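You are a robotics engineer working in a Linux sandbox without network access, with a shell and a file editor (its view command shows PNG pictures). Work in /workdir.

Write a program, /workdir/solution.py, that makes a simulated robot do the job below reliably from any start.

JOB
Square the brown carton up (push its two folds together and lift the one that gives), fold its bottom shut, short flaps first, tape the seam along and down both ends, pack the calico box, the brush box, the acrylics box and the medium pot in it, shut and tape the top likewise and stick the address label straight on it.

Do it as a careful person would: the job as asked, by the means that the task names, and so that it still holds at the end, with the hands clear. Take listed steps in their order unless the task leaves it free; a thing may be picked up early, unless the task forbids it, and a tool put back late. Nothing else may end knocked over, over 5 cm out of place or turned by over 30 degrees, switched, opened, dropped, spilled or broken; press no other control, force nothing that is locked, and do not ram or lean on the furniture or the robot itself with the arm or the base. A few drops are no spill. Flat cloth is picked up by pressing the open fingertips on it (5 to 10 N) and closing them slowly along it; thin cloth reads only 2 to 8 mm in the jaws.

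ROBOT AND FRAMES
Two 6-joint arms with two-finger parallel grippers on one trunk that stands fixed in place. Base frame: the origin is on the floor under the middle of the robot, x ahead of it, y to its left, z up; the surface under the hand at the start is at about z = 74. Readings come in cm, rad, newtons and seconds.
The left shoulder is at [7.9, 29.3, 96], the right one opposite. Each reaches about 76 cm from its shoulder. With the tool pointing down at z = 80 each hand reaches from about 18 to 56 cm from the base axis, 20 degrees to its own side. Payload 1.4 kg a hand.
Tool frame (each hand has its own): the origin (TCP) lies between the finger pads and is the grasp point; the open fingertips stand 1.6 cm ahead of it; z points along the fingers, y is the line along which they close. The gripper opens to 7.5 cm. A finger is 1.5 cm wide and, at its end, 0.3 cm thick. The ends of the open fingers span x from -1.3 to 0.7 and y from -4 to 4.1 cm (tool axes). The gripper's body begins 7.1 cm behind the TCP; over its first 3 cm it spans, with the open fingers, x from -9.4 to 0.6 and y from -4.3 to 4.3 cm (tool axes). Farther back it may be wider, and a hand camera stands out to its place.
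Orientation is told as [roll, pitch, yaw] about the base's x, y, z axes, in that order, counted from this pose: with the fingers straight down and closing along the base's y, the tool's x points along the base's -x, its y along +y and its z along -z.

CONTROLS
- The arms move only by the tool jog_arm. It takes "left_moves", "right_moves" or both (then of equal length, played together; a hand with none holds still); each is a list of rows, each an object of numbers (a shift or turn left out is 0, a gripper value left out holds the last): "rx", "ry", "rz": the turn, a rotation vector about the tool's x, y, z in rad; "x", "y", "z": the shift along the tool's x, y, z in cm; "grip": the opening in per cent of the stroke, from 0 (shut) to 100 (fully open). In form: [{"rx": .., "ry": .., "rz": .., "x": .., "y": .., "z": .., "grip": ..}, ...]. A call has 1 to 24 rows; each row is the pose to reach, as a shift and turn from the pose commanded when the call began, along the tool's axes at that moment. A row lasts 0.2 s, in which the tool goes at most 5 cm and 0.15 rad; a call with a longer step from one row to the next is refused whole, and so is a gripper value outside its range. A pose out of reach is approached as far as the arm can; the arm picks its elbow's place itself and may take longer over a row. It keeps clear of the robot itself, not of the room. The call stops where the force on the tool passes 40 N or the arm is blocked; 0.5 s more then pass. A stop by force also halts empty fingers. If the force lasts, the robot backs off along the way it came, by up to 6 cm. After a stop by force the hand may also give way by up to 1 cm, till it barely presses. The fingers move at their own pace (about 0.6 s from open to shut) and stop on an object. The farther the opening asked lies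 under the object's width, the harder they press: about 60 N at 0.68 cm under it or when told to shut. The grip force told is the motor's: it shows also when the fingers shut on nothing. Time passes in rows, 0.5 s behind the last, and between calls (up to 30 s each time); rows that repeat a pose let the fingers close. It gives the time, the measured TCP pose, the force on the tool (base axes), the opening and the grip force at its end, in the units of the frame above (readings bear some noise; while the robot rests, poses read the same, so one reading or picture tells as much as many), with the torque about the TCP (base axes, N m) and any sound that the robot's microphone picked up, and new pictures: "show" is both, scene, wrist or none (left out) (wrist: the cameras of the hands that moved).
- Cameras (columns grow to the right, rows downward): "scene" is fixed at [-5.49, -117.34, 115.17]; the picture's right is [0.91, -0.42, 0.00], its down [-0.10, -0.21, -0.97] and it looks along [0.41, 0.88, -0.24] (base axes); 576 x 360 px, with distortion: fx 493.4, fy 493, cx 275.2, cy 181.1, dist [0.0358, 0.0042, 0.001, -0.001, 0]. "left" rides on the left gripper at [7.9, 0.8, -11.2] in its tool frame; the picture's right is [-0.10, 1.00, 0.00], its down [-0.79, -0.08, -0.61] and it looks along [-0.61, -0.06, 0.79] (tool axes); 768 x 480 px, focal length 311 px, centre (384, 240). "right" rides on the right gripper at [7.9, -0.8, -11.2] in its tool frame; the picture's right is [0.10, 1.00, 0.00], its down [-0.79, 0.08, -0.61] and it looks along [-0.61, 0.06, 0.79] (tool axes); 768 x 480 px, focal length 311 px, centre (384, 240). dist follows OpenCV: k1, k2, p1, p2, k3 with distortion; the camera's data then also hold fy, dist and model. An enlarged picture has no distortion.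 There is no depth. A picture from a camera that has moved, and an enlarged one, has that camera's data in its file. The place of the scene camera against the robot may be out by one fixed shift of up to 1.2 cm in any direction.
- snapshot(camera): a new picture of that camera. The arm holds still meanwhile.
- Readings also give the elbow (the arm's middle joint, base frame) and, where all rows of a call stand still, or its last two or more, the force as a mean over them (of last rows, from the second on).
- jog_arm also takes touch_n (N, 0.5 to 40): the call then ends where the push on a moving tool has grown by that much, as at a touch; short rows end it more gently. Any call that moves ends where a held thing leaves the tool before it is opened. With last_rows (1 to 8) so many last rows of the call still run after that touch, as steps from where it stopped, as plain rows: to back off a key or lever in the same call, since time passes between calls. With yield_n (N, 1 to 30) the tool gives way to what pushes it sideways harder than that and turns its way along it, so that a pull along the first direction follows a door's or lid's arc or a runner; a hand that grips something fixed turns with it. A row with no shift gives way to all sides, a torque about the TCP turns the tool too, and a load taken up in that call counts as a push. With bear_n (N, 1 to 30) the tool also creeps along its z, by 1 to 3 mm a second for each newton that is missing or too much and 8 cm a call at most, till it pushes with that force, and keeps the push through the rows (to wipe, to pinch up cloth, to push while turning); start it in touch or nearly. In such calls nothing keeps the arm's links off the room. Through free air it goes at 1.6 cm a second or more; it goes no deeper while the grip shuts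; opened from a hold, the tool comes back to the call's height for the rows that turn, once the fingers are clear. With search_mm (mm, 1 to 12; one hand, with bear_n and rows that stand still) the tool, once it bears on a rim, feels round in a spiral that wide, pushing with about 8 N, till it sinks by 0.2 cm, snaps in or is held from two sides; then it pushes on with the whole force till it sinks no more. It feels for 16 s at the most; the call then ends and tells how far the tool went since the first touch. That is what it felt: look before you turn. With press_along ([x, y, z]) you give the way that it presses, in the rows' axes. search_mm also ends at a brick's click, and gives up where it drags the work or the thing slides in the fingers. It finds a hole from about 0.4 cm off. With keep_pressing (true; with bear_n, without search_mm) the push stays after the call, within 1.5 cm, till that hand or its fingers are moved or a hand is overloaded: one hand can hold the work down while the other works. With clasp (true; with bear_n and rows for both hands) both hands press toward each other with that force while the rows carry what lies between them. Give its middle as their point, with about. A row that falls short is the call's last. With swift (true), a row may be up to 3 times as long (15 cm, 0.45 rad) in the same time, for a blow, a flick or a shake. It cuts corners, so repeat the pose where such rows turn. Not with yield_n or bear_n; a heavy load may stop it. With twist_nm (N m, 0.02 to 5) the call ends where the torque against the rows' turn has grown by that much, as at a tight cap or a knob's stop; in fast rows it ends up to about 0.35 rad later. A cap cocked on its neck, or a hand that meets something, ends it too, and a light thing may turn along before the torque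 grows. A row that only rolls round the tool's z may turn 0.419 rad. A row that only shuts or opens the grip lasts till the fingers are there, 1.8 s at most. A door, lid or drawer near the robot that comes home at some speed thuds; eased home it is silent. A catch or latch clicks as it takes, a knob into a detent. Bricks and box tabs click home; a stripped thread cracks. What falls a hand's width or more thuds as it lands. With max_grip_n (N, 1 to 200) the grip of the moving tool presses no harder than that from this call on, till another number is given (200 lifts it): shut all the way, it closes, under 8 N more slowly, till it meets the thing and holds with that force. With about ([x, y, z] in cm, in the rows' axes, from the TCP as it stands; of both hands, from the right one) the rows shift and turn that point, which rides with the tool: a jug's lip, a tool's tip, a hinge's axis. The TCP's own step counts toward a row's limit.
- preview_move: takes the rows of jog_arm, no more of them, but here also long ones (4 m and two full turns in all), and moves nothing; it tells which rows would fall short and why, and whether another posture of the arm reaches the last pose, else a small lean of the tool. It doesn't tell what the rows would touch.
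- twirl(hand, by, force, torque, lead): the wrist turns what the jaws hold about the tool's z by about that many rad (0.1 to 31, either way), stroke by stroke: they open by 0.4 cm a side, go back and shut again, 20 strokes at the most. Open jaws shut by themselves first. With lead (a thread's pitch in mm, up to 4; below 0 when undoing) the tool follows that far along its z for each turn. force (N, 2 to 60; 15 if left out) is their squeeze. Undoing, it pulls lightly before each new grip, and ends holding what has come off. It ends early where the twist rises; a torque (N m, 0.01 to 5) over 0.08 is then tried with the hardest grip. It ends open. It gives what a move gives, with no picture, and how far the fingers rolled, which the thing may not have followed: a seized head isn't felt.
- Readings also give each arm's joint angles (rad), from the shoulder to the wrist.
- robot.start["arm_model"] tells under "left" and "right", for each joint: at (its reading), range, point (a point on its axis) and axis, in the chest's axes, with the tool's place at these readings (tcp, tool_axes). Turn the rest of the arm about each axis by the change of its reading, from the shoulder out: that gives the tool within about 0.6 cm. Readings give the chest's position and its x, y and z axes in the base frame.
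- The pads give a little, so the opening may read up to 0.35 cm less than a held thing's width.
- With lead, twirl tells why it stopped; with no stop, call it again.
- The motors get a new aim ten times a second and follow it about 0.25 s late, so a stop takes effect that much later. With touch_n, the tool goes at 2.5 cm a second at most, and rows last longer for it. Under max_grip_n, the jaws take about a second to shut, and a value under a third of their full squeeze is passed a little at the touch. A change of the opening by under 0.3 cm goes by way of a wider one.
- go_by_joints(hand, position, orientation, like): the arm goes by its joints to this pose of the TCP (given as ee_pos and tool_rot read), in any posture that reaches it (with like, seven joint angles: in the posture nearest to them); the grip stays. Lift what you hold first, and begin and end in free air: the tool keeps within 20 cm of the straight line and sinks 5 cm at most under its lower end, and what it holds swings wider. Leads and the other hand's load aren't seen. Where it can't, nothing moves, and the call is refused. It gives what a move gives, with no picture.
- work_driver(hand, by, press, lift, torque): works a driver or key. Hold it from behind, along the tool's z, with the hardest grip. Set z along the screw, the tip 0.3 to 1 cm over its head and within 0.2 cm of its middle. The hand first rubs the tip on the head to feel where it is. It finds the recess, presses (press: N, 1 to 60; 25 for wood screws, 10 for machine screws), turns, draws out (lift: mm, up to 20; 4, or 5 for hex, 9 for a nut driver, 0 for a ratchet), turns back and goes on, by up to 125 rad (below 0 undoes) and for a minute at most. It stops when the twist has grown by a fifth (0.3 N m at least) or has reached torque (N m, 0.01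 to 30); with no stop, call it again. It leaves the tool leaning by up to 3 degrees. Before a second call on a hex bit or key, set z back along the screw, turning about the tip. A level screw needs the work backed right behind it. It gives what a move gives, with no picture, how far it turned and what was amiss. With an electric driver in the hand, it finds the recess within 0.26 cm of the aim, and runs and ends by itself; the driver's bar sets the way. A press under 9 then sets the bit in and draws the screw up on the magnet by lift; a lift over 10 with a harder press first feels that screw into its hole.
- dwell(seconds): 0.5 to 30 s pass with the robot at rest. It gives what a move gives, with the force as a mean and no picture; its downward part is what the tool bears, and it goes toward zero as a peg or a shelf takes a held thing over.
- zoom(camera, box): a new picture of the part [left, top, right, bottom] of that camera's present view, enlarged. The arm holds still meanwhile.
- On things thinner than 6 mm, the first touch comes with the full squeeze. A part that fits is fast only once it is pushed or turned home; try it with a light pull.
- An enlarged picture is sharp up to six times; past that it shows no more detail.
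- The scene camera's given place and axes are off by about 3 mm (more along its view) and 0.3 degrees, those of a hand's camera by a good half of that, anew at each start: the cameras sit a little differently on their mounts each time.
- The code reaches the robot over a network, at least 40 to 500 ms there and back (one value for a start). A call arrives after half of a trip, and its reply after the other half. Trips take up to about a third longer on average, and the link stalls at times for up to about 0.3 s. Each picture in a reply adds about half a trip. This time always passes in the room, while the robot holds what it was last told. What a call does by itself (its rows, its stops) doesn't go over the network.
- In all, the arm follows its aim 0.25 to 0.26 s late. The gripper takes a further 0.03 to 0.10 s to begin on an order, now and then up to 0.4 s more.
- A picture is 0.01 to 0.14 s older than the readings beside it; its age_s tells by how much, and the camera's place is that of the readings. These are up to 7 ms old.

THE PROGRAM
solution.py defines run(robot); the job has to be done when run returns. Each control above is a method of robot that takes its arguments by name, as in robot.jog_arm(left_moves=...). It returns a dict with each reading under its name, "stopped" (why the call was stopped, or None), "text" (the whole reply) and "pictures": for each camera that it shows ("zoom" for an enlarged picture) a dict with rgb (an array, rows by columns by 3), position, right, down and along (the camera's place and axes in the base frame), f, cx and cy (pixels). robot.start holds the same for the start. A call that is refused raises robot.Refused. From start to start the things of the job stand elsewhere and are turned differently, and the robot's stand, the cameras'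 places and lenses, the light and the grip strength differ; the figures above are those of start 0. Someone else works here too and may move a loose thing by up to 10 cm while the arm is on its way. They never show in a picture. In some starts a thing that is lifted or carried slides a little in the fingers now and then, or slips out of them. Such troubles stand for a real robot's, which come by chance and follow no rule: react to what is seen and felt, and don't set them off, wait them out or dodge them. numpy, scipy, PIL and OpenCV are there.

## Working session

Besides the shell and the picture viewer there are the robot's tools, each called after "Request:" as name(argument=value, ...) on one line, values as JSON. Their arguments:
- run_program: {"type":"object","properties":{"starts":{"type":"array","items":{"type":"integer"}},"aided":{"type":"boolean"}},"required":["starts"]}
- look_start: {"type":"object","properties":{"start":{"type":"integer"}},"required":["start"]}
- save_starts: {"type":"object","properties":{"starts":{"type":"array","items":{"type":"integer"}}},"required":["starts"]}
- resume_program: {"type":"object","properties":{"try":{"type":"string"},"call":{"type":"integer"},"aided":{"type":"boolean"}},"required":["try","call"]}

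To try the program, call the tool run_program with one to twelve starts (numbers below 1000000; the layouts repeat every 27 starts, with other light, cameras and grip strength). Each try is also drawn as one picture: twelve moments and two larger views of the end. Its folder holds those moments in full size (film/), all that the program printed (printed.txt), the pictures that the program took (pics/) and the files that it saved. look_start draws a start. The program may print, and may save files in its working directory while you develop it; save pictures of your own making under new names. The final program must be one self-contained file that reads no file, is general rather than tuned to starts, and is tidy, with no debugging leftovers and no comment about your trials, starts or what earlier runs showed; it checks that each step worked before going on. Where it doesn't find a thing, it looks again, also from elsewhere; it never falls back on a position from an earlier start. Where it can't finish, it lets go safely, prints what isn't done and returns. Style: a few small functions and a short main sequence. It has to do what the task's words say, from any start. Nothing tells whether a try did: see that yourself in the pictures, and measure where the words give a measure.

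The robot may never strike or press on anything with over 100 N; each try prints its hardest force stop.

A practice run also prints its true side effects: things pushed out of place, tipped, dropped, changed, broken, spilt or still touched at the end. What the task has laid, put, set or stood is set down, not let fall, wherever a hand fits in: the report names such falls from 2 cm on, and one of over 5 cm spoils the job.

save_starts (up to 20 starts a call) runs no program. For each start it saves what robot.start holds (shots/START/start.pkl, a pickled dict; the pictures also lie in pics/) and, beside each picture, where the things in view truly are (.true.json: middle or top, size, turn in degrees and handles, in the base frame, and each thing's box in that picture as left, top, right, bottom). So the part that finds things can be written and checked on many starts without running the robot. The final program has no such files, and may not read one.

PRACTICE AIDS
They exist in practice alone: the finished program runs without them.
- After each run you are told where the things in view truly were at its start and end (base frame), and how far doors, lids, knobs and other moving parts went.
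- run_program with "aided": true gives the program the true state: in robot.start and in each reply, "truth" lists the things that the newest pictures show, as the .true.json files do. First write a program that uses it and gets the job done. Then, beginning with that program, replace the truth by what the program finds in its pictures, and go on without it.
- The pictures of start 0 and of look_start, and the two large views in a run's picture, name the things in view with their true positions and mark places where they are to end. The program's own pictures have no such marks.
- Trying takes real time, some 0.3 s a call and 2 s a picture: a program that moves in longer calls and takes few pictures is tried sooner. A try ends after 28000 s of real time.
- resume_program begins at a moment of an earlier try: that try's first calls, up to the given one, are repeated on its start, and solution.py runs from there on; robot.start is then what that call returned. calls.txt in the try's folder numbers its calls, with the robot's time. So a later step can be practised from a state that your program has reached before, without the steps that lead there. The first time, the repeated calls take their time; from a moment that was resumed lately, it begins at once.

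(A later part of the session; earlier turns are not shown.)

```bash
cd /workdir && cat src/f_bench.py src/g_square.py
```

```text
# ---------------------------------------------------------------- the bench: looking, finding room and carrying

class Bench:
    """The things on the table, and where there is room between them."""
    CORNER = np.array([0, -90, TABLE])

    def __init__(self, rig):
        views = survey(rig)
        self.rig, self.carton, self.gun, self.label, self.goods = rig, Carton(), Gun(), Label(), goods()
        self.things = [self.carton, self.gun, self.label] + self.goods
        for thing in [thing for thing in self.things if not thing.find(views, 50)]:
            self.locate(thing)
        self.gun_place = self.gun.values.copy()
        votes, seen = chart(views, ['table'], shift(*self.CORNER), (100, 150), 1)
        self.bare = np.uint8(votes > 0.3 * seen + 0.2)
        for thing in self.things:
            paint(self.bare, (apply(thing.pose, thing.foot()) - self.CORNER)[:, :2], 1)
        self.bare = cv2.erode(cv2.dilate(cv2.medianBlur(self.bare, 3), np.ones((13, 13))), np.ones((15, 15)))

    def travel(self, left=None, right=None, jaws=(None, None)):
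        """Take the hands over all things to poses or postures, and set their jaws on the way."""
        top = max(solid[:, 2].max() for thing in self.things for solid in thing.bulk())
        grips = {hand: np.repeat([arm.width, width], 2)
                 for (hand, arm), width in zip(self.rig.arms.items(), jaws) if width is not None}
        self.rig.swing(left, right, over=top + 2.5, grips=grips, hold=3)

    def visit(self, arm, end, width=7.5):
        """Take one hand somewhere, and the other out of its way."""
        ends = {other.hand: PARK[other.hand] for other in self.rig.free_arms()}
        self.travel(**{**ends, arm.hand: end}, jaws=[width if hand == arm.hand else None for hand in HANDS])

    def look_at(self, arm, *vantage):
        self.visit(arm, arm.vantage(*vantage))
        self.view = self.rig.look(arm.hand)
        return self.view

    def locate(self, thing, *forms, looks=1):
        """Look at a thing; where it is not seen, look again from elsewhere."""
        target = thing.pose[:3, 3] + UP * thing.bulk()[0][:, 2].max() * 0.7
        arms, views = sorted(self.rig.free_arms(), key=lambda arm: np.linalg.norm(arm.base - target)), []
        for k, (arm, reach) in enumerate(((arms[0], 12), (arms[-1], 20), (arms[0], 50))):
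            back = k + 2 * (self.rig.right not in arms)
            views.append(self.look_at(arm, target, (36, 42, 46, 48, 46)[back], (60, 50, 40, 45, 30)[back]))
            if len(views) >= looks and thing.find(views, reach, *forms):
                return thing.pose
        raise Unfinished(f'the {thing.name} is not to be found')

    def clearance(self, points, ignored):
        return min(thing.distance(points) for thing in self.others(ignored))

    def others(self, thing):
        return [other for other in self.things if other is not thing]

    def places(self, thing, wish, turns, others, margin=1.5, reach=30):
        """Places on the bare table that keep clear of others, the nearest to the wished one first."""
        steps = np.arange(-reach, reach + 1, 1.5)
        changes, foot = lattice(steps, steps, turns), thing.foot()
        for values in wish + changes[np.argsort(np.linalg.norm(changes * [1, 1, 0.15], axis=1))]:
            points = apply(on_table(*values), foot)
            columns, rows = np.clip((points - self.CORNER)[:, :2].round(), 0, [99, 149]).astype(int).T
            if self.bare[rows, columns].all() and all(other.distance(points) > margin for other in others):
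                yield values

    def holds(self, thing, T, arms, styles):
        """The arms and styles of grasp that can take a thing at a pose, best first, each with its cost."""
        options = []
        for arm, (style, cost) in itertools.product(arms, styles.items()):
            tool = T @ thing.grasp(*style)
            if reaches(arm, tool):
                hand = np.r_[arm.outline(tool, thing.size[1] + 1.6), apply(tool, hull(7.5) - 9 * UP)]
                room = min(self.clearance(hand, thing), self.carton.distance(hand) - 0.8)
                options.append((cost + 8 * max(1 - room, 0) + 0.2 * abs(arm.ik(tool)[0][5]), arm, style))
        return sorted(options, key=lambda option: option[0])

    def plan(self, thing, places):
        """An arm and a grasp that take a thing to one of the first places, or None."""
        options = self.holds(thing, thing.pose, self.rig.free_arms(), thing.styles())
        options = [(arm, thing.grasp(*style)) for cost, arm, style in options if cost < options[0][0] + 4][:60]
        for place in itertools.islice(places, 400):
            for arm, grasp in options:
                T = on_table(*place) @ grasp
                if reaches(arm, T) and self.clearance(arm.outline(T, thing.size[1] + 2), thing) > 1.2:
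                    return arm, grasp, place
        return None


def reaches(arm, T):
    farther = shift(*toward(heading(T[:3, 3] - arm.base), 0) + 4 * UP)
    return arm.ik(T)[1] > 0.05 and arm.ik(farther @ T)[1] > -0.03


def take(bench, thing, arm, grasp):
    """Grip a thing after a last look at it."""
    rig, hand, expected = bench.rig, arm.hand, thing.pose
    bench.visit(arm, expected @ grasp @ shift(z=-9))
    require(thing.find([rig.look(hand)], 4) and np.all(np.less(gap(expected, thing.pose), (2, 12))),
            f'the {thing.name} is no longer where it was')
    rig.move(**{hand: thing.pose @ grasp @ shift(z=-4)}, grips={hand: thing.size[1] + 1.6}, hold=2)
    rig.settle(hand, tries=2)
    rig.move(**{hand: thing.pose @ grasp}, speed=7)
    rig.grip(thing.grip_force, **{hand: 0})
    arm.hold(thing, shift(z=arm.pose[2, 3] - TABLE - grasp[2, 3]) @ grasp)
    arm.check_load()


def lift_off(arm, height):
    """The way that eases a hand's push and raises it."""
    return [(shift(z=z) @ arm.fk(arm.goal), FREE) for z in (0, height)]


def let_go(rig, arm, slack):
    width = arm.load.size[1] + slack
    arm.hold(None)
    rig.move(**{arm.hand: (arm.fk(arm.goal), FREE)}, grips={arm.hand: [0, 0, width, width]}, hold=4)
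    rig.move(**{arm.hand: lift_off(arm, 5)}, hold=0)


def put_down(bench, arm, place):
    """Carry the held thing to a place on the table, as low as the other things allow."""
    rig, thing, T = bench.rig, arm.load, on_table(*place) @ arm.grasp
    for lift in (3, 5.5, 10, 20):
        if all(bench.clearance(apply(arm.fk(q), arm.extent()), thing) > 1.6 for q in arm.route(T, lift)[4:-4]):
            break
    rig.swing(**{arm.hand: shift(z=3) @ T}, over=lift)
    rig.move(**{arm.hand: [shift(z=0.8) @ T, shift(z=0.2) @ T, (T, -(0.5 + 0.7 * thing.weight) * UP)]}, speed=8)
    require(place is thing.values or arm.pose[2, 3] < T[2, 3] + 0.9, f'the {thing.name} does not come down')
    let_go(rig, arm, 2)
    thing.values = np.array(place)


def carry(bench, thing, places):
    """Carry a thing to the first of some places that a hand can serve; tells whether there was one."""
    if plan := bench.plan(thing, places):
        arm, grasp, place = plan
        take(bench, thing, arm, grasp)
        put_down(bench, arm, place)
        bench.locate(thing)
    return bool(plan)


def set_aside(bench, thing, kept):
    """Move a thing out of some spaces, toward the left arm."""
    bench.locate(thing)
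    wish = np.r_[thing.values[:2] + 8 * unit(bench.rig.left.base[:2] - thing.values[:2]), thing.values[2]]
    require(carry(bench, thing, bench.places(thing, wish, range(-90, 91, 15), kept + bench.others(thing), 2)),
            f'the {thing.name} cannot be moved out of the way')


def free_hands(bench):
    """Draw the empty hands back, put down what is held where it came from, and park the arms."""
    rig = bench.rig
    for arm in rig.arms.values():
        arm.relax()
    with contextlib.suppress(Unfinished):
        rig.move(**{arm.hand: [arm.pose] * 4 + [shift(z=1) @ arm.pose @ shift(z=-3)] for arm in rig.free_arms()},
                 grips={arm.hand: arm.width + 1.2 for arm in rig.free_arms()}, speed=6)
    for arm in rig.arms.values():
        with contextlib.suppress(Unfinished):
            if arm.load:
                put_down(bench, arm, arm.load.values)
    with contextlib.suppress(Unfinished):
        bench.travel(**PARK)


# ---------------------------------------------------------------- squaring the carton up

def space(xs, ys, at=(0, 0, 0)):
    return Thing('space', [], [block(xs, ys, (0, 9))], values=at)


def relay(bench):
    """Where the left hand lays things down for the right one."""
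    return space((-22, -15), (-2, 15), bench.stand)


def make_room(bench):
    """Choose where the carton is to be squared and where it is to stand, and move the goods out of the way."""
    fixtures = [bench.label, bench.gun]
    mats = bench.places(space((-27, 19), (-7, 13)), (47.5, -22.5, -78), range(-48, 7, 6), fixtures)
    bench.mat = max(itertools.islice(mats, 200), key=lambda place: min(place[0], 47), default=None)
    bench.stand = next(bench.places(space((-6, 16), (-7, 12)), (45.7, -15, -42), [0], [bench.label]), None)
    require(bench.mat is not None and bench.stand is not None, 'there is no room to work')
    kept = [space((-22.5, 19), (-12.3, 12.3), values) for values in (bench.mat, bench.carton.values[:3])]
    kept.append(space((-13, 17), (-12.3, 12.3), bench.stand))
    for thing in bench.goods:
        if min(room.distance(apply(thing.pose, thing.foot())) for room in kept) < 0.3:
            set_aside(bench, thing, kept + [relay(bench)])


def at_fold(arm, C, point, squeeze=0.0, lift=0.0, tilt=0.0):
    """Shut fingertips beside a point of the lying carton, and their push."""
    along = [tilt + 0.18 - 0.1 * arm.side, 0.25, -1]
    T = C @ shift(0.3 * arm.side) @ hand_at(point, along, [0, -1, 0])
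    return arm.within_reach(T, 0.5), C[:3, :3] @ [-arm.side * squeeze, 0, lift]


def at_folds(rig, *stages):
    """Both hands' ways through stages of (carton's pose, distance from its fold, height, squeeze, lift)."""
    return [[at_fold(arm, C, [arm.side * (18.5 + off), -1, z], *push) for C, off, z, *push in stages]
            for arm in rig.arms.values()]


def span(rig):
    return np.linalg.norm(apply(rig.left.pose, TIP) - apply(rig.right.pose, TIP))


def touch_folds(bench):
    """Take the flat carton between the fingertips; tells whether it is between them."""
    rig, C = bench.rig, bench.carton.pose
    bench.travel(*(way[0][0] for way in at_folds(rig, (C, 1.8, 2.5))), jaws=(0, 0))
    rig.move(*at_folds(rig, (C, 1.8, 0.3), (C, 1.6, 0.3, 0, -4), (C, 0, 0.3, 3, -4), (C, 0, 0.3, 7, -5)), speed=7)
    return span(rig) > 36.3


def slide_flat(bench, place):
    """Slide the flat carton between the fingertips to a place."""
    rig, C, goal = bench.rig, bench.carton.pose, on_table(*place)
    if touch_folds(bench):
        beyond = 1.6 / np.dot(gap(C, goal), [1, 0.2])   # the soft arms trail
        rig.move(*at_folds(rig, *((blend(C, goal, s), 0, 0.3, 6, -2) for s in np.linspace(0, 1 + beyond, 5))), speed=8)
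        bench.carton.values[:3], C = place, goal
    rig.move(*at_folds(rig, (C, 0, 0.5), (C, 1, 1), (C, 1.5, 3)))


def right_fold(angle, y):
    """Where the right fold is, from the middle of the lower wall, when the walls stand at an angle."""
    return np.array([11, y, 0.3]) + 15 * toward(0, -angle)


def push_folds(bench, peak):
    """Push the two folds together, and lift the right one as it gives."""
    rig, B = bench.rig, bench.carton.pose @ shift(-7.5)

    def follow(*steps):
        stop, push = [], []
        for angle, force in steps:
            fold = right_fold(angle, -1)
            stop.append(at_fold(rig.left, B, [-11, -1, 0.3], 0.6 * force, -12, max(angle - 45, 0) / 120))
            squeeze, _, down = force * unit(fold - [-11, -1, 0.3])
            push.append(at_fold(rig.right, B, fold - 0.55 * UP, squeeze, -down))
        return rig.move(stop, push, speed=8)
    if touch_folds(bench):
        follow((2, 9), (2, 18))
        follow((6, peak), (20, peak - 5), (30, 16), (45, 11)); say('45','l','r')
        if span(rig) < 36.3:
            follow((60, 8), (75, 6), (90, 5), (75, 4), (60, 3), (40, 0))
        else:
            follow((20, 8), (2, 6), (2, 0))
    rig.move([at_fold(rig.left, B, [-11 - z / 2, -1, 0.3 + z]) for z in (0, 4)],
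             [at_fold(rig.right, B, [x, -1, 9]) for x in (25, 27)])
    bench.carton.values[:4] = *apply(B, [5.8, 0, 0])[:2], heading(B[:3, 0]), 40


def set_walls(bench, seconds):
    """Pin the carton down by a flap and hold its walls far past square, so that they spring back to square."""
    rig, carton = bench.rig, bench.carton
    angle = carton.values[3]
    B = carton.pose @ shift(-7.5 * np.cos(np.radians(angle)))

    def pin(y, z, press=0):
        return B @ hand_at([-1.5, y, z], [0.55, 0.7, -0.8], [-1, 0, 0]), -press * UP

    def wall(a, off=0.5):
        return at_fold(rig.right, B, right_fold(a, -3) - 2.5 * toward(0, -max(a, 90)) + [off, 0, 0], tilt=-a / 300)
    bench.visit(rig.left, pin(-14, 2)[0], 0)
    rig.move([pin(-10, 1.8), pin(-10, 0.8), pin(-10, 0.9, 9)], speed=8)
    bench.visit(rig.right, wall(angle, 2.5)[0], 0)
    rig.move(right=[wall(a) for a in np.linspace(angle, 139, 11)], speed=10); say('over','l','r')
    rig.robot.dwell(seconds=seconds)
    rig.move(right=[wall(a) for a in np.linspace(130, 80, 5)] + [wall(80, 2)], speed=12)
    rig.move([pin(-10, 0.8), pin(-10.5, 2.5), pin(-14, 3)], speed=8)
    carton.values[:4] = *B[:2, 3], carton.values[2], 90
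    bench.travel(right=PARK['right'])


def square_up(bench):
    carton = bench.carton
    for attempt in range(7):
        C = bench.locate(carton, carton.forms() if attempt else [])
        angle = carton.values[3]
        if angle > 86:
            return
        if angle > 20:
            set_walls(bench, 6)
        elif np.any(np.greater(gap(C, on_table(*bench.mat)), (3, 8))):
            slide_flat(bench, bench.mat)
        else:
            push_folds(bench, 26 + attempt)
    raise Unfinished('the carton does not come square')


def clasp(axis, roll, off=0.0, aside=0.0, force=0.0):
    """Both hands' stages for holding the carton by its ends: two left fingers can roll it on one right finger."""
    left = shift(-11.35 - off) @ turn('x', roll) @ hand_at(FREE, toward(0, 37), -UP, [-1, 0, 1.6])
    right = hand_at([11.35, -aside, 0], [-0.42, 0.75, -0.5], [-0.2, -0.5, -0.75], EDGE + [0, 4.05, 0])
    return (axis @ left, force * axis[:3, 0]), (axis @ right, -force * axis[:3, 0])


def in_step(*pairs):
    return map(list, zip(*pairs))


def lift_carton(bench, pivot, by):
    """Clasp the carton at a pivot, turn its upper side away from the robot by so much, and set it on its stand."""
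    rig, carton, form = bench.rig, bench.carton, bench.carton.values[3:]
    start = carton.axle(pivot)
    bench.travel(*(T for T, _ in clasp(start, 45, 3, 6)), jaws=(6.5, 1))
    rig.move(*clasp(start, 45, 2))
    rig.settle(*HANDS, tries=1)
    rig.move(*in_step(clasp(start, 45), clasp(start, 45, force=7)), speed=4, grips=dict(right=[1, 7.5, 7.5])); say('clasp','l','r')
    require(max(rig.left.lag, rig.right.lag) < 2.2, 'the carton is not clasped')
    carton.values = np.r_[bench.stand, carton.turned() if by else form]
    end, roll = carton.axle(apply(turn('x', -by), pivot)), 45 - by
    high = [shift(z=TABLE + 17 - axis[2, 3] if by else 0.5) @ axis for axis in (start, end)]
    rig.move(*in_step(*(clasp(blend(*high, s), 45 - by * s, force=7) for s in np.linspace(0, 1, 10)),
                      clasp(end, roll, force=7)), speed=8); say('down','l','r')
    rig.move(*in_step(clasp(end, roll), clasp(end, roll, 2), clasp(end, roll, 3, 9)), speed=6,
             grips=dict(right=[7.5, 7.5, 1, 1, 1]))
    bench.locate(carton, [form])


def pinch_flap(bench, T):
    rig = bench.rig
    bench.visit(rig.left, T @ shift(z=-7), 4.5)
    rig.move(T, speed=10)
    rig.grip(25, left=0); say(f'pinch {rig.left.width}','l')
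    require(rig.left.width > 0.1, 'the long flap is not between the fingers')


def drag_carton(bench):
    """Draw the carton by a long flap to where it is to stand."""
    rig, carton = bench.rig, bench.carton
    grasp = astride(LEFT, carton.flaps[LEFT], -4, 5.3, 0, 35)
    pinch_flap(bench, carton.mouth @ grasp)
    carton.values[:3] = bench.stand
    rig.move(carton.mouth @ grasp, speed=7)
    rig.settle('left'); say('dragged','l')
    rig.grip(left=4.5)
    rig.move(carton.mouth @ grasp @ shift(z=-7))
    bench.locate(carton)


def stand_carton(bench, stance):
    """Bring the carton into a stance on the place where it is to stand."""
    carton = bench.carton
    for _ in range(6):
        if carton.stance == FLAT and bench.label.distance(apply(clasp(carton.axle(FREE), 45, 3)[0][0], hull(6.5))) < 2:
            lift_carton(bench, (0, 0, 3.5), 0)
        elif carton.stance < stance:
            lift_carton(bench, (0, -1.3, -(carton.stance == BOTTOM_UP)), 90)
        elif carton.flaps[LEFT] < 70 and np.any(np.greater(gap(carton.pose, on_table(*bench.stand)), (2.5, 7))):
            drag_carton(bench)
        else:
            return
    raise Unfinished('the carton does not stand as it should')
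```

```bash
cd /workdir && cat src/h_close.py src/j_main.py
```

```text
# ---------------------------------------------------------------- folding and taping

def on_flap(side, angle, up, along=0.0, out=0.35):
    """A point by a flap, from the middle of the carton's mouth."""
    hinge = shift(7.5) if side % 2 else shift(11, 0, -0.4)
    return apply(turn('z', 90 * side) @ hinge @ turn('y', -angle), [out, along, up])


def edge_at(point, bearing, dip, back=0.0):
    """The fingers' straight edge on a point, so far back from their tips."""
    return hand_at(point, toward(bearing, dip), -UP, EDGE - back * UP)


def astride(side, angle, x, up, bearing, dip):
    """The jaws on both faces of a long flap."""
    sign = 2 - side
    return shift(y=7.5 * sign) @ turn('x', sign * angle) @ edge_at([x, sign * 0.17, up], bearing, dip)


def against(carton, side, angle):
    """The push that folds a flap to an angle; on a long flap it also pins the carton down in the end."""
    force = np.clip((angle - min(carton.flaps[side], 60)) / 5, 0, 4.3) + side % 2 * np.interp(angle, [60, 90], [0, 4.5])
    return force * toward(carton.values[2] + 90 * side + 180, min(angle, 90))


def right_tips(carton, point, dip=63, camera_side=175):
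    """The right fingertips at a point by the carton's mouth, the hand leaning across it."""
    return carton.mouth @ hand_at(point, toward(153 - dip, dip), toward(camera_side, 0), EDGE)


def on_far_flap(carton, angle, dip=63):
    lever = np.interp(angle, [0, 30, 60, 90], [5.8, 6.4, 6.3, 5.3])   # a short one lets the soft wrist slide off
    return right_tips(carton, on_flap(FAR, angle, lever, 3.5, 0.5), dip), against(carton, FAR, angle)


def on_right_flap(carton, angle, out=0.5):
    return right_tips(carton, on_flap(RIGHT, angle, 4.9, 5.5, out), 82, 207), against(carton, RIGHT, angle)


def at_flap_end(carton, side, angle, x=-7.7):
    return carton.mouth @ astride(side, angle, x, 4.8, 0, 14)


def crease_far_flap(bench):
    """Bend the far short flap in with the right hand, while two left fingers back the carton and keep it square."""
    rig, carton, rest = bench.rig, bench.carton, bench.carton.flaps[FAR]
    back = carton.mouth @ hand_at([-11.35, 2.5, -1], toward(0, 30), -UP)
    bench.travel(back @ shift(z=-3), on_far_flap(carton, rest - 22)[0], jaws=(7.5, 0))
    rig.settle(*HANDS, tries=1)
    rig.move(back, on_far_flap(carton, rest)[0], speed=6, hold=0)
    way = [on_far_flap(carton, angle) for angle in np.linspace(rest, 112, 12)[1:]]
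    rig.move(rig.left.bracing(way, 0.9), way, speed=5, hold=3); say('far','l','r')
    require(rig.right.lag < 2.5, 'the far flap is not folded')
    rig.move([(back @ shift(z=-3), FREE)] * 2, lift_off(rig.right, 6), hold=0)
    carton.flaps[FAR] = 60


def fold_short_flaps(bench):
    """Fold the near flap with the left jaws astride the right long one, the right hand backing; then the far flap."""
    rig, carton = bench.rig, bench.carton
    way = [(carton.mouth @ shift(*on_flap(NEAR, angle, 4.8, 4, 0.6)) @ turn('x', -carton.flaps[RIGHT] / 2)
            @ edge_at([0, -3.25, 0], angle / 10 - 4, 30), against(carton, NEAR, angle))
           for angle in (-25, *range(-5, 96, 10))]
    bench.travel(way[0][0], right_tips(carton, [13.3, -3, -1.5], 75, 190), jaws=(6.5, 0))
    rig.move(way[1], right_tips(carton, [11.5, -3, -1.5], 75, 190), speed=6); say('back','l','r')
    rig.move(way[2:], rig.right.bracing(way[2:], 0.9), speed=6); say('near','l','r')
    require(rig.left.lag < 2.5, 'the near flap is not folded')
    bench.visit(rig.right, on_far_flap(carton, 45, 82)[0], 0)
    rig.move(right=[on_far_flap(carton, angle, 82) for angle in (60, 75, 95)], speed=8); say('both','l','r')


def crease_long_flap(bench, side, start):
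    """Bend the long flap in the left jaws so far that it stays half shut, and let go of it."""
    rig, carton = bench.rig, bench.carton
    rig.move([(at_flap_end(carton, side, angle), -2.5 * UP) for angle in np.linspace(start, 77, 14)], speed=8, hold=3); say('77','l','r')
    rig.move([(at_flap_end(carton, side, angle), FREE) for angle in range(70, 39, -5)], speed=8)
    rig.grip(left=4.5); say('open','l')
    rig.move([at_flap_end(carton, side, 40, -14), shift(z=6) @ at_flap_end(carton, side, 10, -14)], hold=0); say('off','l')
    carton.flaps[side] = 40


def roll_right_flap(bench):
    """Roll the right long flap over the short ones in the left jaws, take it higher up and crease it."""
    rig, carton = bench.rig, bench.carton

    def roll(angle, up, press):
        return carton.mouth @ astride(RIGHT, angle, -6.5, up, 0, 28), -press * UP
    rig.move([roll(0, -0.2, 4)] * 2, speed=4, grips=dict(left=[6.5, 1.7]), hold=2); say('shut','l')
    rig.move([roll(angle, max(angle / 25 - 1.4, -0.2), 4) for angle in range(8, 63, 6)], speed=7); say('roll','l')
    rig.grip(25, left=0); say(f'pinch {rig.left.width}','l')
    rig.move([roll(45, 1.1, 1), roll(27, 1.1, 0)], speed=8); say('unroll','l')
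    rig.grip(left=4)
    rig.move(at_flap_end(carton, RIGHT, 26), speed=8); say('regrip','l')
    rig.grip(25, left=0)
    crease_long_flap(bench, RIGHT, 26)
    rig.move(right=lift_off(rig.right, 7), speed=10); say('free')
    carton.flaps[[FAR, NEAR]] = 86


def half_folded(carton):
    return np.all(carton.flaps[[FAR, NEAR, RIGHT]] > [65, 65, 32])


def held_shut(bench, arm, flaps):
    """Check that a hand's fingertips rest on the right long flap, and that this lies level."""
    bench.carton.flaps[:] = flaps
    bench.locate(bench.carton)
    tip = apply(inv(bench.carton.mouth) @ arm.pose, EDGE); print('   tip',_v(tip))
    require(np.all(np.abs(tip - [0, -3.2, 0.35]) < [10, 3.7, 1]), 'the flaps are not held shut')


def fold_long_flaps(bench):
    """Hold the carton by its left long flap and press the right one shut; then crease the left one."""
    rig, carton, flaps = bench.rig, bench.carton, bench.carton.flaps
    require(half_folded(carton), 'the right flap does not stay over the short ones')
    pinch_flap(bench, at_flap_end(carton, LEFT, flaps[LEFT]))
    rig.move((at_flap_end(carton, LEFT, flaps[LEFT]), -5 * UP), hold=0)
    bench.visit(rig.right, on_right_flap(carton, flaps[RIGHT], 2.2)[0], 0)
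    rig.move(right=[on_right_flap(carton, angle) for angle in np.linspace(flaps[RIGHT], 92, 6)[1:]], speed=6); say('first','l','r')
    crease_long_flap(bench, LEFT, flaps[LEFT])
    held_shut(bench, rig.right, (90, 40, 90, 90))


def bar_long_flaps(bench):
    """Press the left long flap shut with the left fingers laid across both, and take the right hand off."""
    rig, K = bench.rig, bench.carton.mouth

    def bar(angle, press=0, above=0):
        bearing = np.interp(angle, [35, 80], [-50, -72])
        return K @ edge_at(on_flap(LEFT, angle, 7.5) + above * UP, bearing, 8, 2.4), -press * UP
    bench.travel(bar(33, 0, 3)[0], jaws=(1, None))
    rig.move([bar(33, 0, 1), bar(45)] + [bar(a, 5 + 3 * (a > 70)) for a in range(50, 91, 10)], speed=6); say('90','l','r')
    rig.move(right=lift_off(rig.right, 4))
    held_shut(bench, rig.left, 90)


def swivel_needed(bench, place):
    """By how much the tape gun has to be turned at a place for the right hand to reach its handle."""
    gun = bench.gun
    for by in sorted(range(-72, 73, 8), key=abs):
        if bench.holds(gun, on_table(*gun.swivelled(place, by)), [bench.rig.right], gun.styles()):
            return by + 15 * np.sign(by)
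    raise Unfinished('the tape gun is out of reach')


def swivel_gun(bench, by):
    """Turn the tape gun where it lies, with the fingertips at the end of its handle."""
    rig, gun, side = bench.rig, bench.gun, np.sign(by)

    def peg(share, off, z):
        point = apply(on_table(*gun.swivelled(gun.values, share * by)), [-13, side * off - 1.7, z])
        outward = heading(point - rig.right.base)
        return hand_at(point, toward(outward, 48), toward(outward - 90 * side, 0))
    bench.visit(rig.right, peg(0, 4.8, 7), 0)
    rig.move(right=[peg(0, 4.8, 3), *(peg(s, 2, 3) for s in np.linspace(0, 1, 5)), peg(1, 4.8, 3), peg(1, 4.8, 7)], speed=7)
    gun.values = gun.swivelled(gun.values, by)
    bench.locate(gun)


def ready_gun(bench):
    """Lay the tape gun so that the right hand can take it the way that it tapes; gives that grasp."""
    gun, arm = bench.gun, bench.rig.right
    grasp, kept = gun.grasp(180, 0, 20), [space((-12, 21), (-20, 8), bench.stand)] + bench.others(gun)
    if arm.ik(bench.locate(gun) @ grasp)[1] < -0.03:
        if by := swivel_needed(bench, gun.values):
            swivel_gun(bench, by)
        places = bench.places(gun, (58, -50, 48), range(-12, 25, 6), kept)
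        require(carry(bench, gun, (place for place in places if reaches(arm, on_table(*place) @ grasp))),
                'the tape gun cannot be laid ready')
    return grasp


def take_gun(bench):
    """Take the tape gun for taping, and see how it sits in the hand."""
    gun, arm = bench.gun, bench.rig.right
    for _ in range(3):
        grasp = ready_gun(bench)
        with contextlib.suppress(Unfinished):
            take(bench, gun, arm, grasp)
            gun.find([bench.rig.look('right')], 2)
            return arm.hold(gun, inv(gun.pose) @ arm.pose)
    raise Unfinished('the tape gun cannot be taken')


def put_gun_back(bench):
    gun, place = bench.gun, bench.gun_place
    if np.any(np.greater(gap(bench.locate(gun), on_table(*place)), (2.5, 12))):
        by = swivel_needed(bench, place)
        carry(bench, gun, bench.places(gun, gun.swivelled(place, by), (0, -8, 8), bench.others(gun), 0.5))
        if by:
            swivel_gun(bench, wrap(place[2] - gun.values[2]))
    require(np.all(np.less(gap(gun.pose, on_table(*place)), (4, 22))), 'the tape gun is not back in its place')


class Roller:
    """Leads the roller of the held tape gun: x runs along the seam, z is the height over it."""

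    def __init__(self, bench):
        self.rig, self.arm, self.grasp = bench.rig, bench.rig.right, bench.rig.right.grasp
        self.K = bench.carton.mouth @ shift(z=0.35)
        self.arm.tip = apply(inv(self.grasp), Gun.ROLLER)

    @property
    def place(self):
        return apply(inv(self.K) @ self.arm.pose, self.arm.tip)[::2]

    def stage(self, x, z, tilt, push_x=0.0, push_z=0.0):
        away = np.interp(x, [-12.3, -10.5], [8, 0])   # from the left elbow
        T = self.K @ shift(x, 0, z) @ turn('x', 90 + away) @ turn('z', tilt - 90) @ shift(*-Gun.ROLLER)
        return T @ self.grasp, self.K[:3, :3] @ [push_x, 0, push_z]

    def roll(self, *steps, braced=False, speed=3, hold=0):
        """Take the roller through steps; a bracing left hand pushes back."""
        way = [self.stage(*step) for step in steps]
        self.rig.move(self.rig.left.bracing(way) if braced else None, way, speed=speed, hold=hold); say(_v(steps[-1]),'r')
        return self.place

    def roll_to(self, x, z, tilt, push_x=0.0, push_z=0.0, **options):
        """Bring the roller to a place, making up for the soft arm's lag."""
        aim, pressed = np.array([x, z], float), np.abs([push_x, push_z]) > 1
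        for _ in range(4):
            lag = (x, z) - self.roll((*aim, tilt, push_x, push_z), hold=1, **options)
            require(np.abs(lag * pressed).max() < 2, 'the tape gun ran off the carton')
            if np.abs(lag * ~pressed).max() < 0.5:
                break
            aim += 0.6 * lag * ~pressed
        return self.place

    def up_far_end(self):
        self.roll((17, -5, 10), (14.5, -5, 8), speed=10)
        self.roll((12.6, -5, 5))
        wall = self.roll_to(12.7, -5, 5, -5, braced=True)[0]
        self.roll_to(wall, -0.8, 5, -5, braced=True)
        self.roll((wall, -0.8, 5), (wall, 2.4, 2), braced=True)
        self.K = self.K @ shift(wall - 12.65)

    def along_seam(self):
        self.roll_to(9.6, 2.3, 0)
        x, top = self.roll((9.7, 1, 0), hold=2)
        top = self.roll((x, top, 0, -0.3, -7), hold=2)[1]
        top = self.roll_to(5.7, top, 10, -0.5, -7)[1]
        self.rig.move(lift_off(self.rig.left, 4) + [self.K @ edge_at([0, 9, 3], -68, 33)])
        for x, tilt in ((-2, 25), (-7.5, 38), (-9.6, 42)):
            top = self.roll_to(x, top, tilt, -0.8, -7.5, speed=4)[1]
        return top

    def down_near_end(self, top):
        brace = self.K @ edge_at([1, 4.5, 0], -62, 37)
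        self.roll((*self.place, 42), (-11.5, top + 0.3, 45), (-13.5, top - 0.8, 47))
        self.rig.move([shift(z=2) @ brace, brace, (brace, -11.5 * UP)], speed=8); say('brace','l')
        self.roll_to(-13.5, -1.4, 47)
        wall = self.roll((-12.3, -1.4, 47), hold=2)[0]
        wall = self.roll_to(wall, -1.4, 47, 6, braced=True)[0]
        self.roll_to(wall, -5.6, 47, 6, braced=True); shot('down',self.K[:3,3],18)
        self.roll((wall, -5.3, 47, 2), (wall - 0.4, -5.3, 28, 2), (wall - 2.4, -5, 28), braced=True, speed=4)


def run_tape(bench):
    """Roll the tape up the far end, along the seam and down the near end, and cut it there."""
    rig, arm, roller = bench.rig, bench.rig.right, Roller(bench)
    rig.move(right=lift_off(arm, 6), speed=10)
    clear = arm.posture(shift(z=15) @ arm.fk(arm.goal)) * [1, 1, 1, 1, 1, 0] - [0.2, 0, 0, 0, 0, 0]
    rig.swing(right=clear, hold=0)
    rig.swing(right=roller.stage(24, 4, 10)[0], hold=0)
    with contextlib.suppress(Unfinished):
        roller.up_far_end()
        roller.down_near_end(roller.along_seam())
    x, z = roller.place
    rig.move(lift_off(rig.left, 5), [(arm.pose, FREE), roller.stage(1.08 * x, 6, 20 - 0.7 * x)], speed=10)
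    bench.travel(PARK['left'])
    roller.roll((16, 6, 25), (24, 4, 10), speed=18)
    rig.swing(right=clear, hold=0)
    rig.swing(right=shift(z=6) @ bench.gun.pose @ roller.grasp, over=19.5, hold=0)
    require(arm.load, 'the tape gun slipped out of the fingers')


def shows_tape(view, K, x, z):
    """Whether the card on both sides of the seam has another colour than the card beside it."""
    pixels = view.project(apply(K, lattice([x], (-1, 1, -4.2, 4.2), [z + 0.35])))
    colours = tint(np.array([cv2.getRectSubPix(view.rgb, (3, 3), pixel).mean((0, 1)) for pixel in pixels]))
    G.setdefault('con',[]).append(np.linalg.norm(colours[:2, :2] - colours[2:, :2], axis=1).min())
    return np.linalg.norm(colours[:2, :2] - colours[2:, :2], axis=1).min() > 0.07


def taped(bench):
    """Look at the seam and at both ends; tells whether all marks on them are under tape."""
    rig, carton = bench.rig, bench.carton
    bench.locate(carton)
    K = carton.mouth
    marks = [shows_tape(bench.view, K, x, 0) for x in np.linspace(-9.8, 9.8, 12)]
    for arm, x, bearing, distance in ((rig.right, 17, 115, 28), (rig.left, -11, -8, 35)):
        view = bench.look_at(arm, apply(K, [x, 0, -3]), distance, 40, carton.values[2] + bearing); view.info = 'carton', carton.values.copy(), carton.stance, True; keep('end',view)
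        marks += [shows_tape(view, K, 11.35 * arm.side, z) for z in (-1.7, -3.2, -4.7)]
    print('tape',_v(np.array(G.pop('con'))*100,0))
    return all(marks) or G.get('dry')


def close_carton(bench, stance):
    """Stand the carton with an open end up, fold that shut and tape it."""
    stand_carton(bench, stance)
    ready_gun(bench); checkpoint(f'stand{stance}')
    if bench.carton.flaps[FAR] < 50:
        crease_far_flap(bench)
    if not half_folded(bench.carton):
        fold_short_flaps(bench)
        roll_right_flap(bench)
        bench.locate(bench.carton, bench.carton.forms()[2:3])
        stand_carton(bench, stance)
    fold_long_flaps(bench)
    bar_long_flaps(bench); checkpoint(f'fold{stance}')
    take_gun(bench)
    run_tape(bench)
    put_down(bench, bench.rig.right, bench.gun.values)
    require(taped(bench), 'the tape does not cover the seam and both ends')


# ---------------------------------------------------------------- the job

JOB = {'make room': make_room,
       'square the carton up': square_up,
       'fold and tape its bottom': lambda bench: close_carton(bench, BOTTOM_UP),
       'turn it over': lambda bench: stand_carton(bench, UPRIGHT),
       'pack the goods': pack_goods,
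       'fold and tape its top': lambda bench: close_carton(bench, UPRIGHT),
       'stick the label on': stick_label}


def persevere(bench, step):
    """Do a step; after a mishap, free the hands, look again and go on. Tells whether it got done."""
    for attempt in range(6):
        try:
            if attempt:
                bench.locate(bench.carton, bench.carton.forms(), looks=2)
            step(bench)
            return True
        except Unfinished as mishap:
            print(f'Mishap: {mishap}.'); note_mishap()
            free_hands(bench)
    return False


def run(robot):
    undone = list(JOB)
    try:
        bench = Bench(Rig(robot))
        while undone and persevere(bench, JOB[undone[0]]):
            undone.pop(0)
        if not persevere(bench, put_gun_back):
            undone.append('put the tape gun back')
        bench.travel(**PARK)
    except (Unfinished, robot.Refused) as trouble:
        print(f'Stopped: {trouble}.')
    print(f'Not done: {", ".join(undone)}.' if undone else 'The carton is packed, taped and labelled.')
```

```bash
cd /workdir && cat src/i_pack.py src/e_things.py
```

```text
# ---------------------------------------------------------------- packing and labelling

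def packing_style(bench, thing, T, y):
    """How the right hand can grasp a thing at a pose so that both fit into the carton, or None."""
    styles = {(bearing, along, lean, side): abs(lean) / 20 for bearing, along, lean, side in thing.styles()
              if -20 <= lean <= 10 and abs(0.19 * lean + along) < 2 - thing.size[0] / 35 * (along != 0) and side * y >= 0}
    return next((style for cost, _, style in bench.holds(thing, T, [bench.rig.right], styles) if cost < 2.5), None)


def lower_in(bench, lean, y, z):
    """Set the held thing down in the carton, so far from its middle and so high."""
    rig, carton, arm, thing = bench.rig, bench.carton, bench.rig.right, bench.rig.right.load

    def inside(y, z):
        return carton.pose @ shift(0, y, z) @ thing.grasp(0, -0.19 * lean, lean, 2.6 * y)
    rig.swing(right=inside(0, 19.5), over=19.5)
    bench.locate(carton); print('inhand',thing.name[:3],lean,inhand(thing))
    rig.move(right=inside(0, 18.5), speed=6)
    rig.settle('right', tries=1)
    rig.move(right=[inside(0, 7.5), inside(y, 7), inside(y, z - 0.2)], speed=9); say('in','r')
    require(arm.pose[2, 3] < inside(y, 9.4 - thing.size[2])[2, 3], f'the {thing.name} does not go in')
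    let_go(rig, arm, 1)
    bench.things.remove(thing)
    rig.move(right=[inside(0, 10), inside(0, 18)]); say('out'); shot('out',cams='r')


def seen_inside(bench, thing):
    """Whether a thing's colour shows in the open carton."""
    view = bench.look_at(bench.rig.right, bench.carton.pose[:3, 3], 38, 90, bench.carton.values[2])
    return chart([view], thing.colours, bench.carton.pose @ shift(-10, -7, 4), (20, 14), 1)[0].sum() > 5


def bring_near(bench, thing, y):
    """Lay a thing where the right hand can take it; other goods make way if they have to."""
    wish = np.r_[apply(on_table(*bench.stand), [-20, 7, 0])[:2], 30]
    others = [other for other in bench.others(thing) if other in bench.goods]
    others.sort(key=lambda other: -np.linalg.norm(other.values[:2] - wish[:2]))
    while not carry(bench, thing, (
            place for place in bench.places(thing, wish, range(-180, 180, 20), bench.others(thing), 2, reach=12)
            if all(packing_style(bench, thing, shift(d, d) @ on_table(*place), y) for d in (0.6, -0.6)))):
        require(others, f'the {thing.name} cannot be brought near')
        set_aside(bench, others.pop(), [relay(bench)])


def pack(bench, thing, y, z):
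    """Put a thing in the carton with the right hand."""
    if not packing_style(bench, thing, bench.locate(thing), y):
        bring_near(bench, thing, y)
    style = packing_style(bench, thing, thing.pose, y); print('style',thing.name[:3],style and _v(style),thing.values)
    require(style, f'the {thing.name} is out of reach')
    take(bench, thing, bench.rig.right, thing.grasp(*style))
    lower_in(bench, style[2], y, z)


def pack_goods(bench):
    """Pack the goods in two stacks: the brush box on the calico box, the pot on the acrylics box."""
    for thing, y, z in zip(bench.goods, (-3.7, -3.7, 3.2, 3.2), (0.75, 4.35, 0.75, 4.15)):
        if thing in bench.things and thing.lost and seen_inside(bench, thing):
            bench.things.remove(thing)
        if thing in bench.things:
            stand_carton(bench, UPRIGHT)
            pack(bench, thing, y, z)
    bench.locate(bench.carton)


def label_grasp(bench):
    """The hand's pose on the label's free end, as straight and as level as reach and room allow."""
    B = bench.label.pose @ shift(-3.1, 0, 7.45)
    for dip, bearing, side in sorted(lattice(range(15, 36, 4), range(-80, 1, 10), (90, -90)),
                                     key=lambda way: way @ [1, -0.5, -0.1]):
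        grasp = hand_at(FREE, toward(bearing, dip), toward(bearing + side, 0))
        path = [B @ shift(*step) @ grasp for step in (-5 * toward(bearing, 0), FREE, (-8, 0, 1))]
        if all(bench.rig.left.ik(T)[1] > 0.02 and bench.clearance(apply(T, hull(3)), bench.label) > 1.2 for T in path):
            return grasp, bearing
    raise Unfinished('the label is out of reach')


def peel_label(bench):
    """Pinch the label's free end and draw it off its feeder; gives the hand's pose on it."""
    rig = bench.rig
    B = bench.locate(bench.label) @ shift(-3.1, 0, 7.45)
    grasp, bearing = label_grasp(bench)
    bench.visit(rig.left, B @ shift(*-5 * toward(bearing, 0)) @ grasp, 3)
    rig.settle('left')
    rig.move(B @ grasp, speed=4, hold=2)
    rig.grip(10, left=0); say(f'pinch {bearing}','l'); shot('pinch',cams='l')
    rig.move([B @ shift(x, 0, z) @ grasp for x, z in ((-3, 0.3), (-8, 1), (-9, 8))], speed=4); shot('peeled',cams='l')
    return grasp


def stick_label(bench):
    """Lay the label on the left long flap, far end first, and dab it down."""
    rig, grasp = bench.rig, peel_label(bench)
    K = bench.carton.mouth @ shift(0, 4.3, 0.35)

    def held(x, z):
        return K @ shift(x, 0, z) @ turn('y', 18) @ grasp

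    def dab(x, z, press=0):
        return K @ hand_at([x, 0, z], toward(120, 50), -UP), -press * UP
    rig.swing(held(-0.8, 5.5), dab(8, 4)[0], over=K[2, 3] - TABLE + 8, grips=dict(right=0))
    rig.settle(*HANDS)
    rig.move([held(-1, 4.5), held(-1.9, 3), held(-2.3, 2), held(-2.4, 1)], speed=3); shot('low',K[:3,3],14)
    rig.move(right=[dab(3, 2), dab(3, 0.3), dab(3, 0.3, 6)], speed=6)
    rig.move(held(-2.4, 1.6), grips=dict(left=1.6), hold=2)
    rig.move([held(-2.4, 1.6) @ shift(z=-back) for back in (2.5, 7)], speed=4)
    for x in (0, -3, 3):
        rig.move(right=[(rig.right.fk(rig.right.goal), FREE), shift(z=1.5) @ rig.right.fk(rig.right.goal),
                        dab(x, 1.8), dab(x, 0.3), dab(x, 0.3, 7)], speed=8, hold=2)
    rig.move(right=[dab(3, 0.3), dab(3, 4)])
    check_label(bench)


def check_label(bench):
    """Check that the label lies straight on the carton's top."""
    C = bench.locate(bench.carton)
    label = Thing('stuck label', ['white'], [block((-4.5, 4.5), (-3, 3), (10.25, 10.35))],
                  values=(*apply(C, [0, 4.3, 0])[:2], bench.carton.values[2]))
    if not label.find([bench.view], 6):
        bench.locate(label)
    print('label',_v((inv(C)@label.pose)[:2,3]),round(wrap(label.values[2]-bench.carton.values[2],180),1))
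    require(abs(wrap(label.values[2] - bench.carton.values[2], 180)) < 8, 'the label is askew')


# ---------------------------------------------------------------- the things of the job

class Thing:
    """A rigid thing on the table: the prisms that show its colours, and its x, y and bearing."""
    weight, grip_force, lost = 1.0, 30, False

    def __init__(self, name, colours, solids, symmetry=180, values=(45, -15, 0)):
        self.name, self.colours, self.solids, self.symmetry = name, colours, solids, symmetry
        self.size = np.r_[np.ptp(solids[0], axis=0)[:2], solids[0][:, 2].max()]
        self.values = np.array(values, float)

    @property
    def pose(self):
        return on_table(*self.values[:3])

    def shape(self, values):
        return [apply(on_table(*values), solid) for solid in self.solids]

    def bulk(self):
        return self.solids

    def foot(self):
        return np.concatenate([lattice(*np.linspace(s.min(0), s.max(0), 7).T[:2], [0]) for s in self.bulk()])

    def distance(self, points):
        local = apply(inv(self.pose), points)
        return min(np.maximum(s.min(0) - 9 * UP - local, local - s.max(0)).max(-1).min() for s in self.bulk())

    def grasp(self, bearing=0, along=0, lean=0, side=0):
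        """The tool's pose in the thing's frame."""
        tips = turn('z', bearing) @ shift(along, 0, max(self.size[2] - 2.7, 0.6))
        return tips @ turn('x', side) @ turn('y', lean) @ DOWN @ shift(*-TIP)

    def styles(self):
        """The ways to grasp it, each with how awkward it is."""
        slack = min(self.size[0] / 2 - 2.2, 5)
        options = itertools.product(range(0, 360, max(self.symmetry, 20)), {slack * k / 2 for k in range(-2, 3)},
                                    range(-30, 31, 10), (0, -12, 12))
        return {style: np.abs(style) @ [0, 0.4, 0.07, 0.2] for style in options}

    def find(self, views, reach):
        """Search so far round its last place; tells whether it is there."""
        levels = {z for solid in self.solids for z in solid[:, 2]}
        slices = [(z, [solid[solid[:, 2] == z] for solid in self.solids if z in solid[:, 2]]) for z in levels]
        bearings = self.values[2] + wrap(np.arange(0, self.symmetry, 6), self.symmetry)
        guesses = self.values, np.array(spot(views, self.colours, slices, self.values, reach, bearings))
        return self.accept([fit(views[-4:], self.colours, self.shape, guess, np.array([1, 1, 6]), 0.6)
                            for guess in guesses])

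    def accept(self, fits):
        values, support = max(fits, key=lambda found: found[1])
        if support > 0.6:
            self.values = values
        return support > 0.6


class Gun(Thing):
    ROLLER = np.array([14.15, -5.05, 2.75])
    weight, grip_force = 4.0, 200

    def __init__(self):
        super().__init__('tape gun', ['red'], [block((-15.35, -3.4), (-2.8, -0.6), (1.1, 4.7)),
                                              drum(3.7, 1.0, 3.6, (5.2, 5.4))], 360, (55, -45, 0))

    def bulk(self):
        return [self.solids[0], drum(3.7, 1.0, 5.3, (0, 5.8)), block((6, 15.4), (-6.3, -1), (0, 5.4))]

    def grasp(self, bearing=0, along=0, lean=0, side=0):
        return shift(along - 5.5, -1.7, 2.8) @ turn('y', -lean) @ turn('z', bearing) @ DOWN

    def styles(self):
        return {(0, along, lean): abs(lean - 30) / 15 - along for along in (-0.5, -2, -4) for lean in range(20, 51, 5)}

    @staticmethod
    def swivelled(place, by):
        """Its place after a turn about its heavy end."""
        return np.r_[apply(on_table(*place) @ shift(4) @ turn('z', by), [-4, 0, 0])[:2], place[2] + by]


class Label(Thing):
    def __init__(self):
        super().__init__('address label', ['white'], [block((-4.5, 4.5), (-3, 3), (7.42, 7.52))])

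    def bulk(self):
        return self.solids + [block((-2.1, 9.7), (-6, 6), (0, 7.5))]


FAR, LEFT, NEAR, RIGHT = range(4)
FLAT, BOTTOM_UP, ON_ITS_SIDE, UPRIGHT = range(4)


class Carton(Thing):
    """The carton: x, y and bearing of its middle, then its form: the angles of its walls and four flaps, its stance.

    Its x runs along its length, away from the left arm. The four flaps are those that face up or face the robot."""

    def __init__(self):
        self.name, self.colours = 'carton', ['card', 'tape']
        self.values = np.r_[45.0, -20.0, -90.0, 2.0, np.zeros(4), FLAT]

    @property
    def flaps(self):
        return self.values[4:8]

    @property
    def stance(self):
        return round(self.values[8])

    @property
    def mouth(self):
        """The frame between the long flaps' upper hinges."""
        return self.body(self.values) @ shift(z=4.8)

    def body(self, values):
        """The frame in the middle of the walls, with its z toward the four flaps."""
        stance = round(values[8])
        height = {BOTTOM_UP: 12.4, UPRIGHT: 5.15}.get(stance, 0.35 + 7.5 * np.sin(np.radians(values[3])))
        return on_table(*values[:3]) @ shift(z=height) @ turn('x', 0 if stance % 2 else 90)

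    def axle(self, offset):
        """A level frame along its length, so far off the middle of its walls."""
        return pose(self.body(self.values)[:3, 3], self.pose[:3, :3]) @ shift(*offset)

    def turned(self):
        """Its form after a quarter turn."""
        walls = 180 - self.values[3] if self.stance == BOTTOM_UP else self.values[3]
        return walls, 0, 0, 0, 0, self.stance + 1

    def forms(self):
        """The forms that it may have after a mishap."""
        if self.stance == FLAT:
            return [(walls, 0, 0, 0, 0, FLAT) for walls in (2, 25, 50, 75, 105)]
        flaps = (0, 0, 0, 0), (62, 0, 0, 0), (62, 0, 50, 0), (85, 0, 85, 30), (87, 45, 87, 45), (90, 90, 90, 90)
        return [(self.values[3], *angles, self.stance) for angles in flaps if self.stance % 2]

    def shape(self, values):
        across, solids, others = 7.5 * toward(values[3], 0), [], 90 * (round(values[8]) > BOTTOM_UP)
        for side, middle in enumerate(([11, 0, 0], across, [-11, 0, 0], -across)):
            half, rim, bearing = (11, 4.8, 90 * side) if side % 2 else (7.5, 4.45, values[3] + 90 * side - 90)
            wall = self.body(values) @ shift(*middle) @ turn('z', bearing)
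            solids.append(apply(wall, block((0, 0.35), (-half, half), (-rim, rim))))
            for end, angle in ((0, values[4 + side]), (180, others)):
                hinge = wall @ turn('x', end) @ shift(z=rim) @ turn('y', -angle)
                solids.append(apply(hinge, block((0, 0.35), (0.3 - half, half - 0.3), (0, 7.5))))
        return solids

    def bulk(self):
        length, width = np.abs(7.5 * toward(self.values[3], 0)[:2]) + (11.35, 0.35)
        if self.stance % 2 == 0:
            return [block((-length, length), (-12.3, 12.3), (0, 2 * width))]
        top = self.mouth[2, 3] - TABLE + max(7.5 * np.cos(np.radians(self.flaps)).max(), 0.35)
        return [block((-length, length), (-width, width), (0, top))]

    def find(self, views, reach, forms=()):
        """Search round its last place, in its last form and in others."""
        doubt = (3, 8) if self.stance % 2 else (8, 0.1)
        spread = np.r_[1.5, 1.5, 6, np.repeat(doubt, (1, 4)), 0.1]
        bearings, fits = self.values[2] + np.arange(-3, 3.1, 0.4) * min(reach, 15), []
        for form in (self.values[3:], *forms):
            parts = np.array(self.shape(np.r_[0, 0, 0, form])) - TABLE * UP
            place = spot(views if form[0] < 12 else views[-1:], self.colours, [(parts[..., 2].mean(), parts)],
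                         self.values, reach, bearings)
            for blur in (1.8, 0.9):
                fits.append(fit(views[-4:], self.colours, self.shape, np.r_[place, form], spread, blur))
                place = fits[-1][0][:3]
        return self.accept(fits)


def goods():
    return [Thing('calico box', ['cream', 'white'], [block((-8.5, 8.5), (-2, 2), (3.5, 3.6))]),
            Thing('brush box', ['red'], [block((-8.25, 8.25), (-1.5, 1.5), (0, 2))]),
            Thing('acrylics box', ['blue'], [block((-5, 5), (-2.6, 2.6), (0, 3.4))]),
            Thing('medium pot', ['green'], [drum(0, 0, 2.2, (0, 3.8))], 6)]
```

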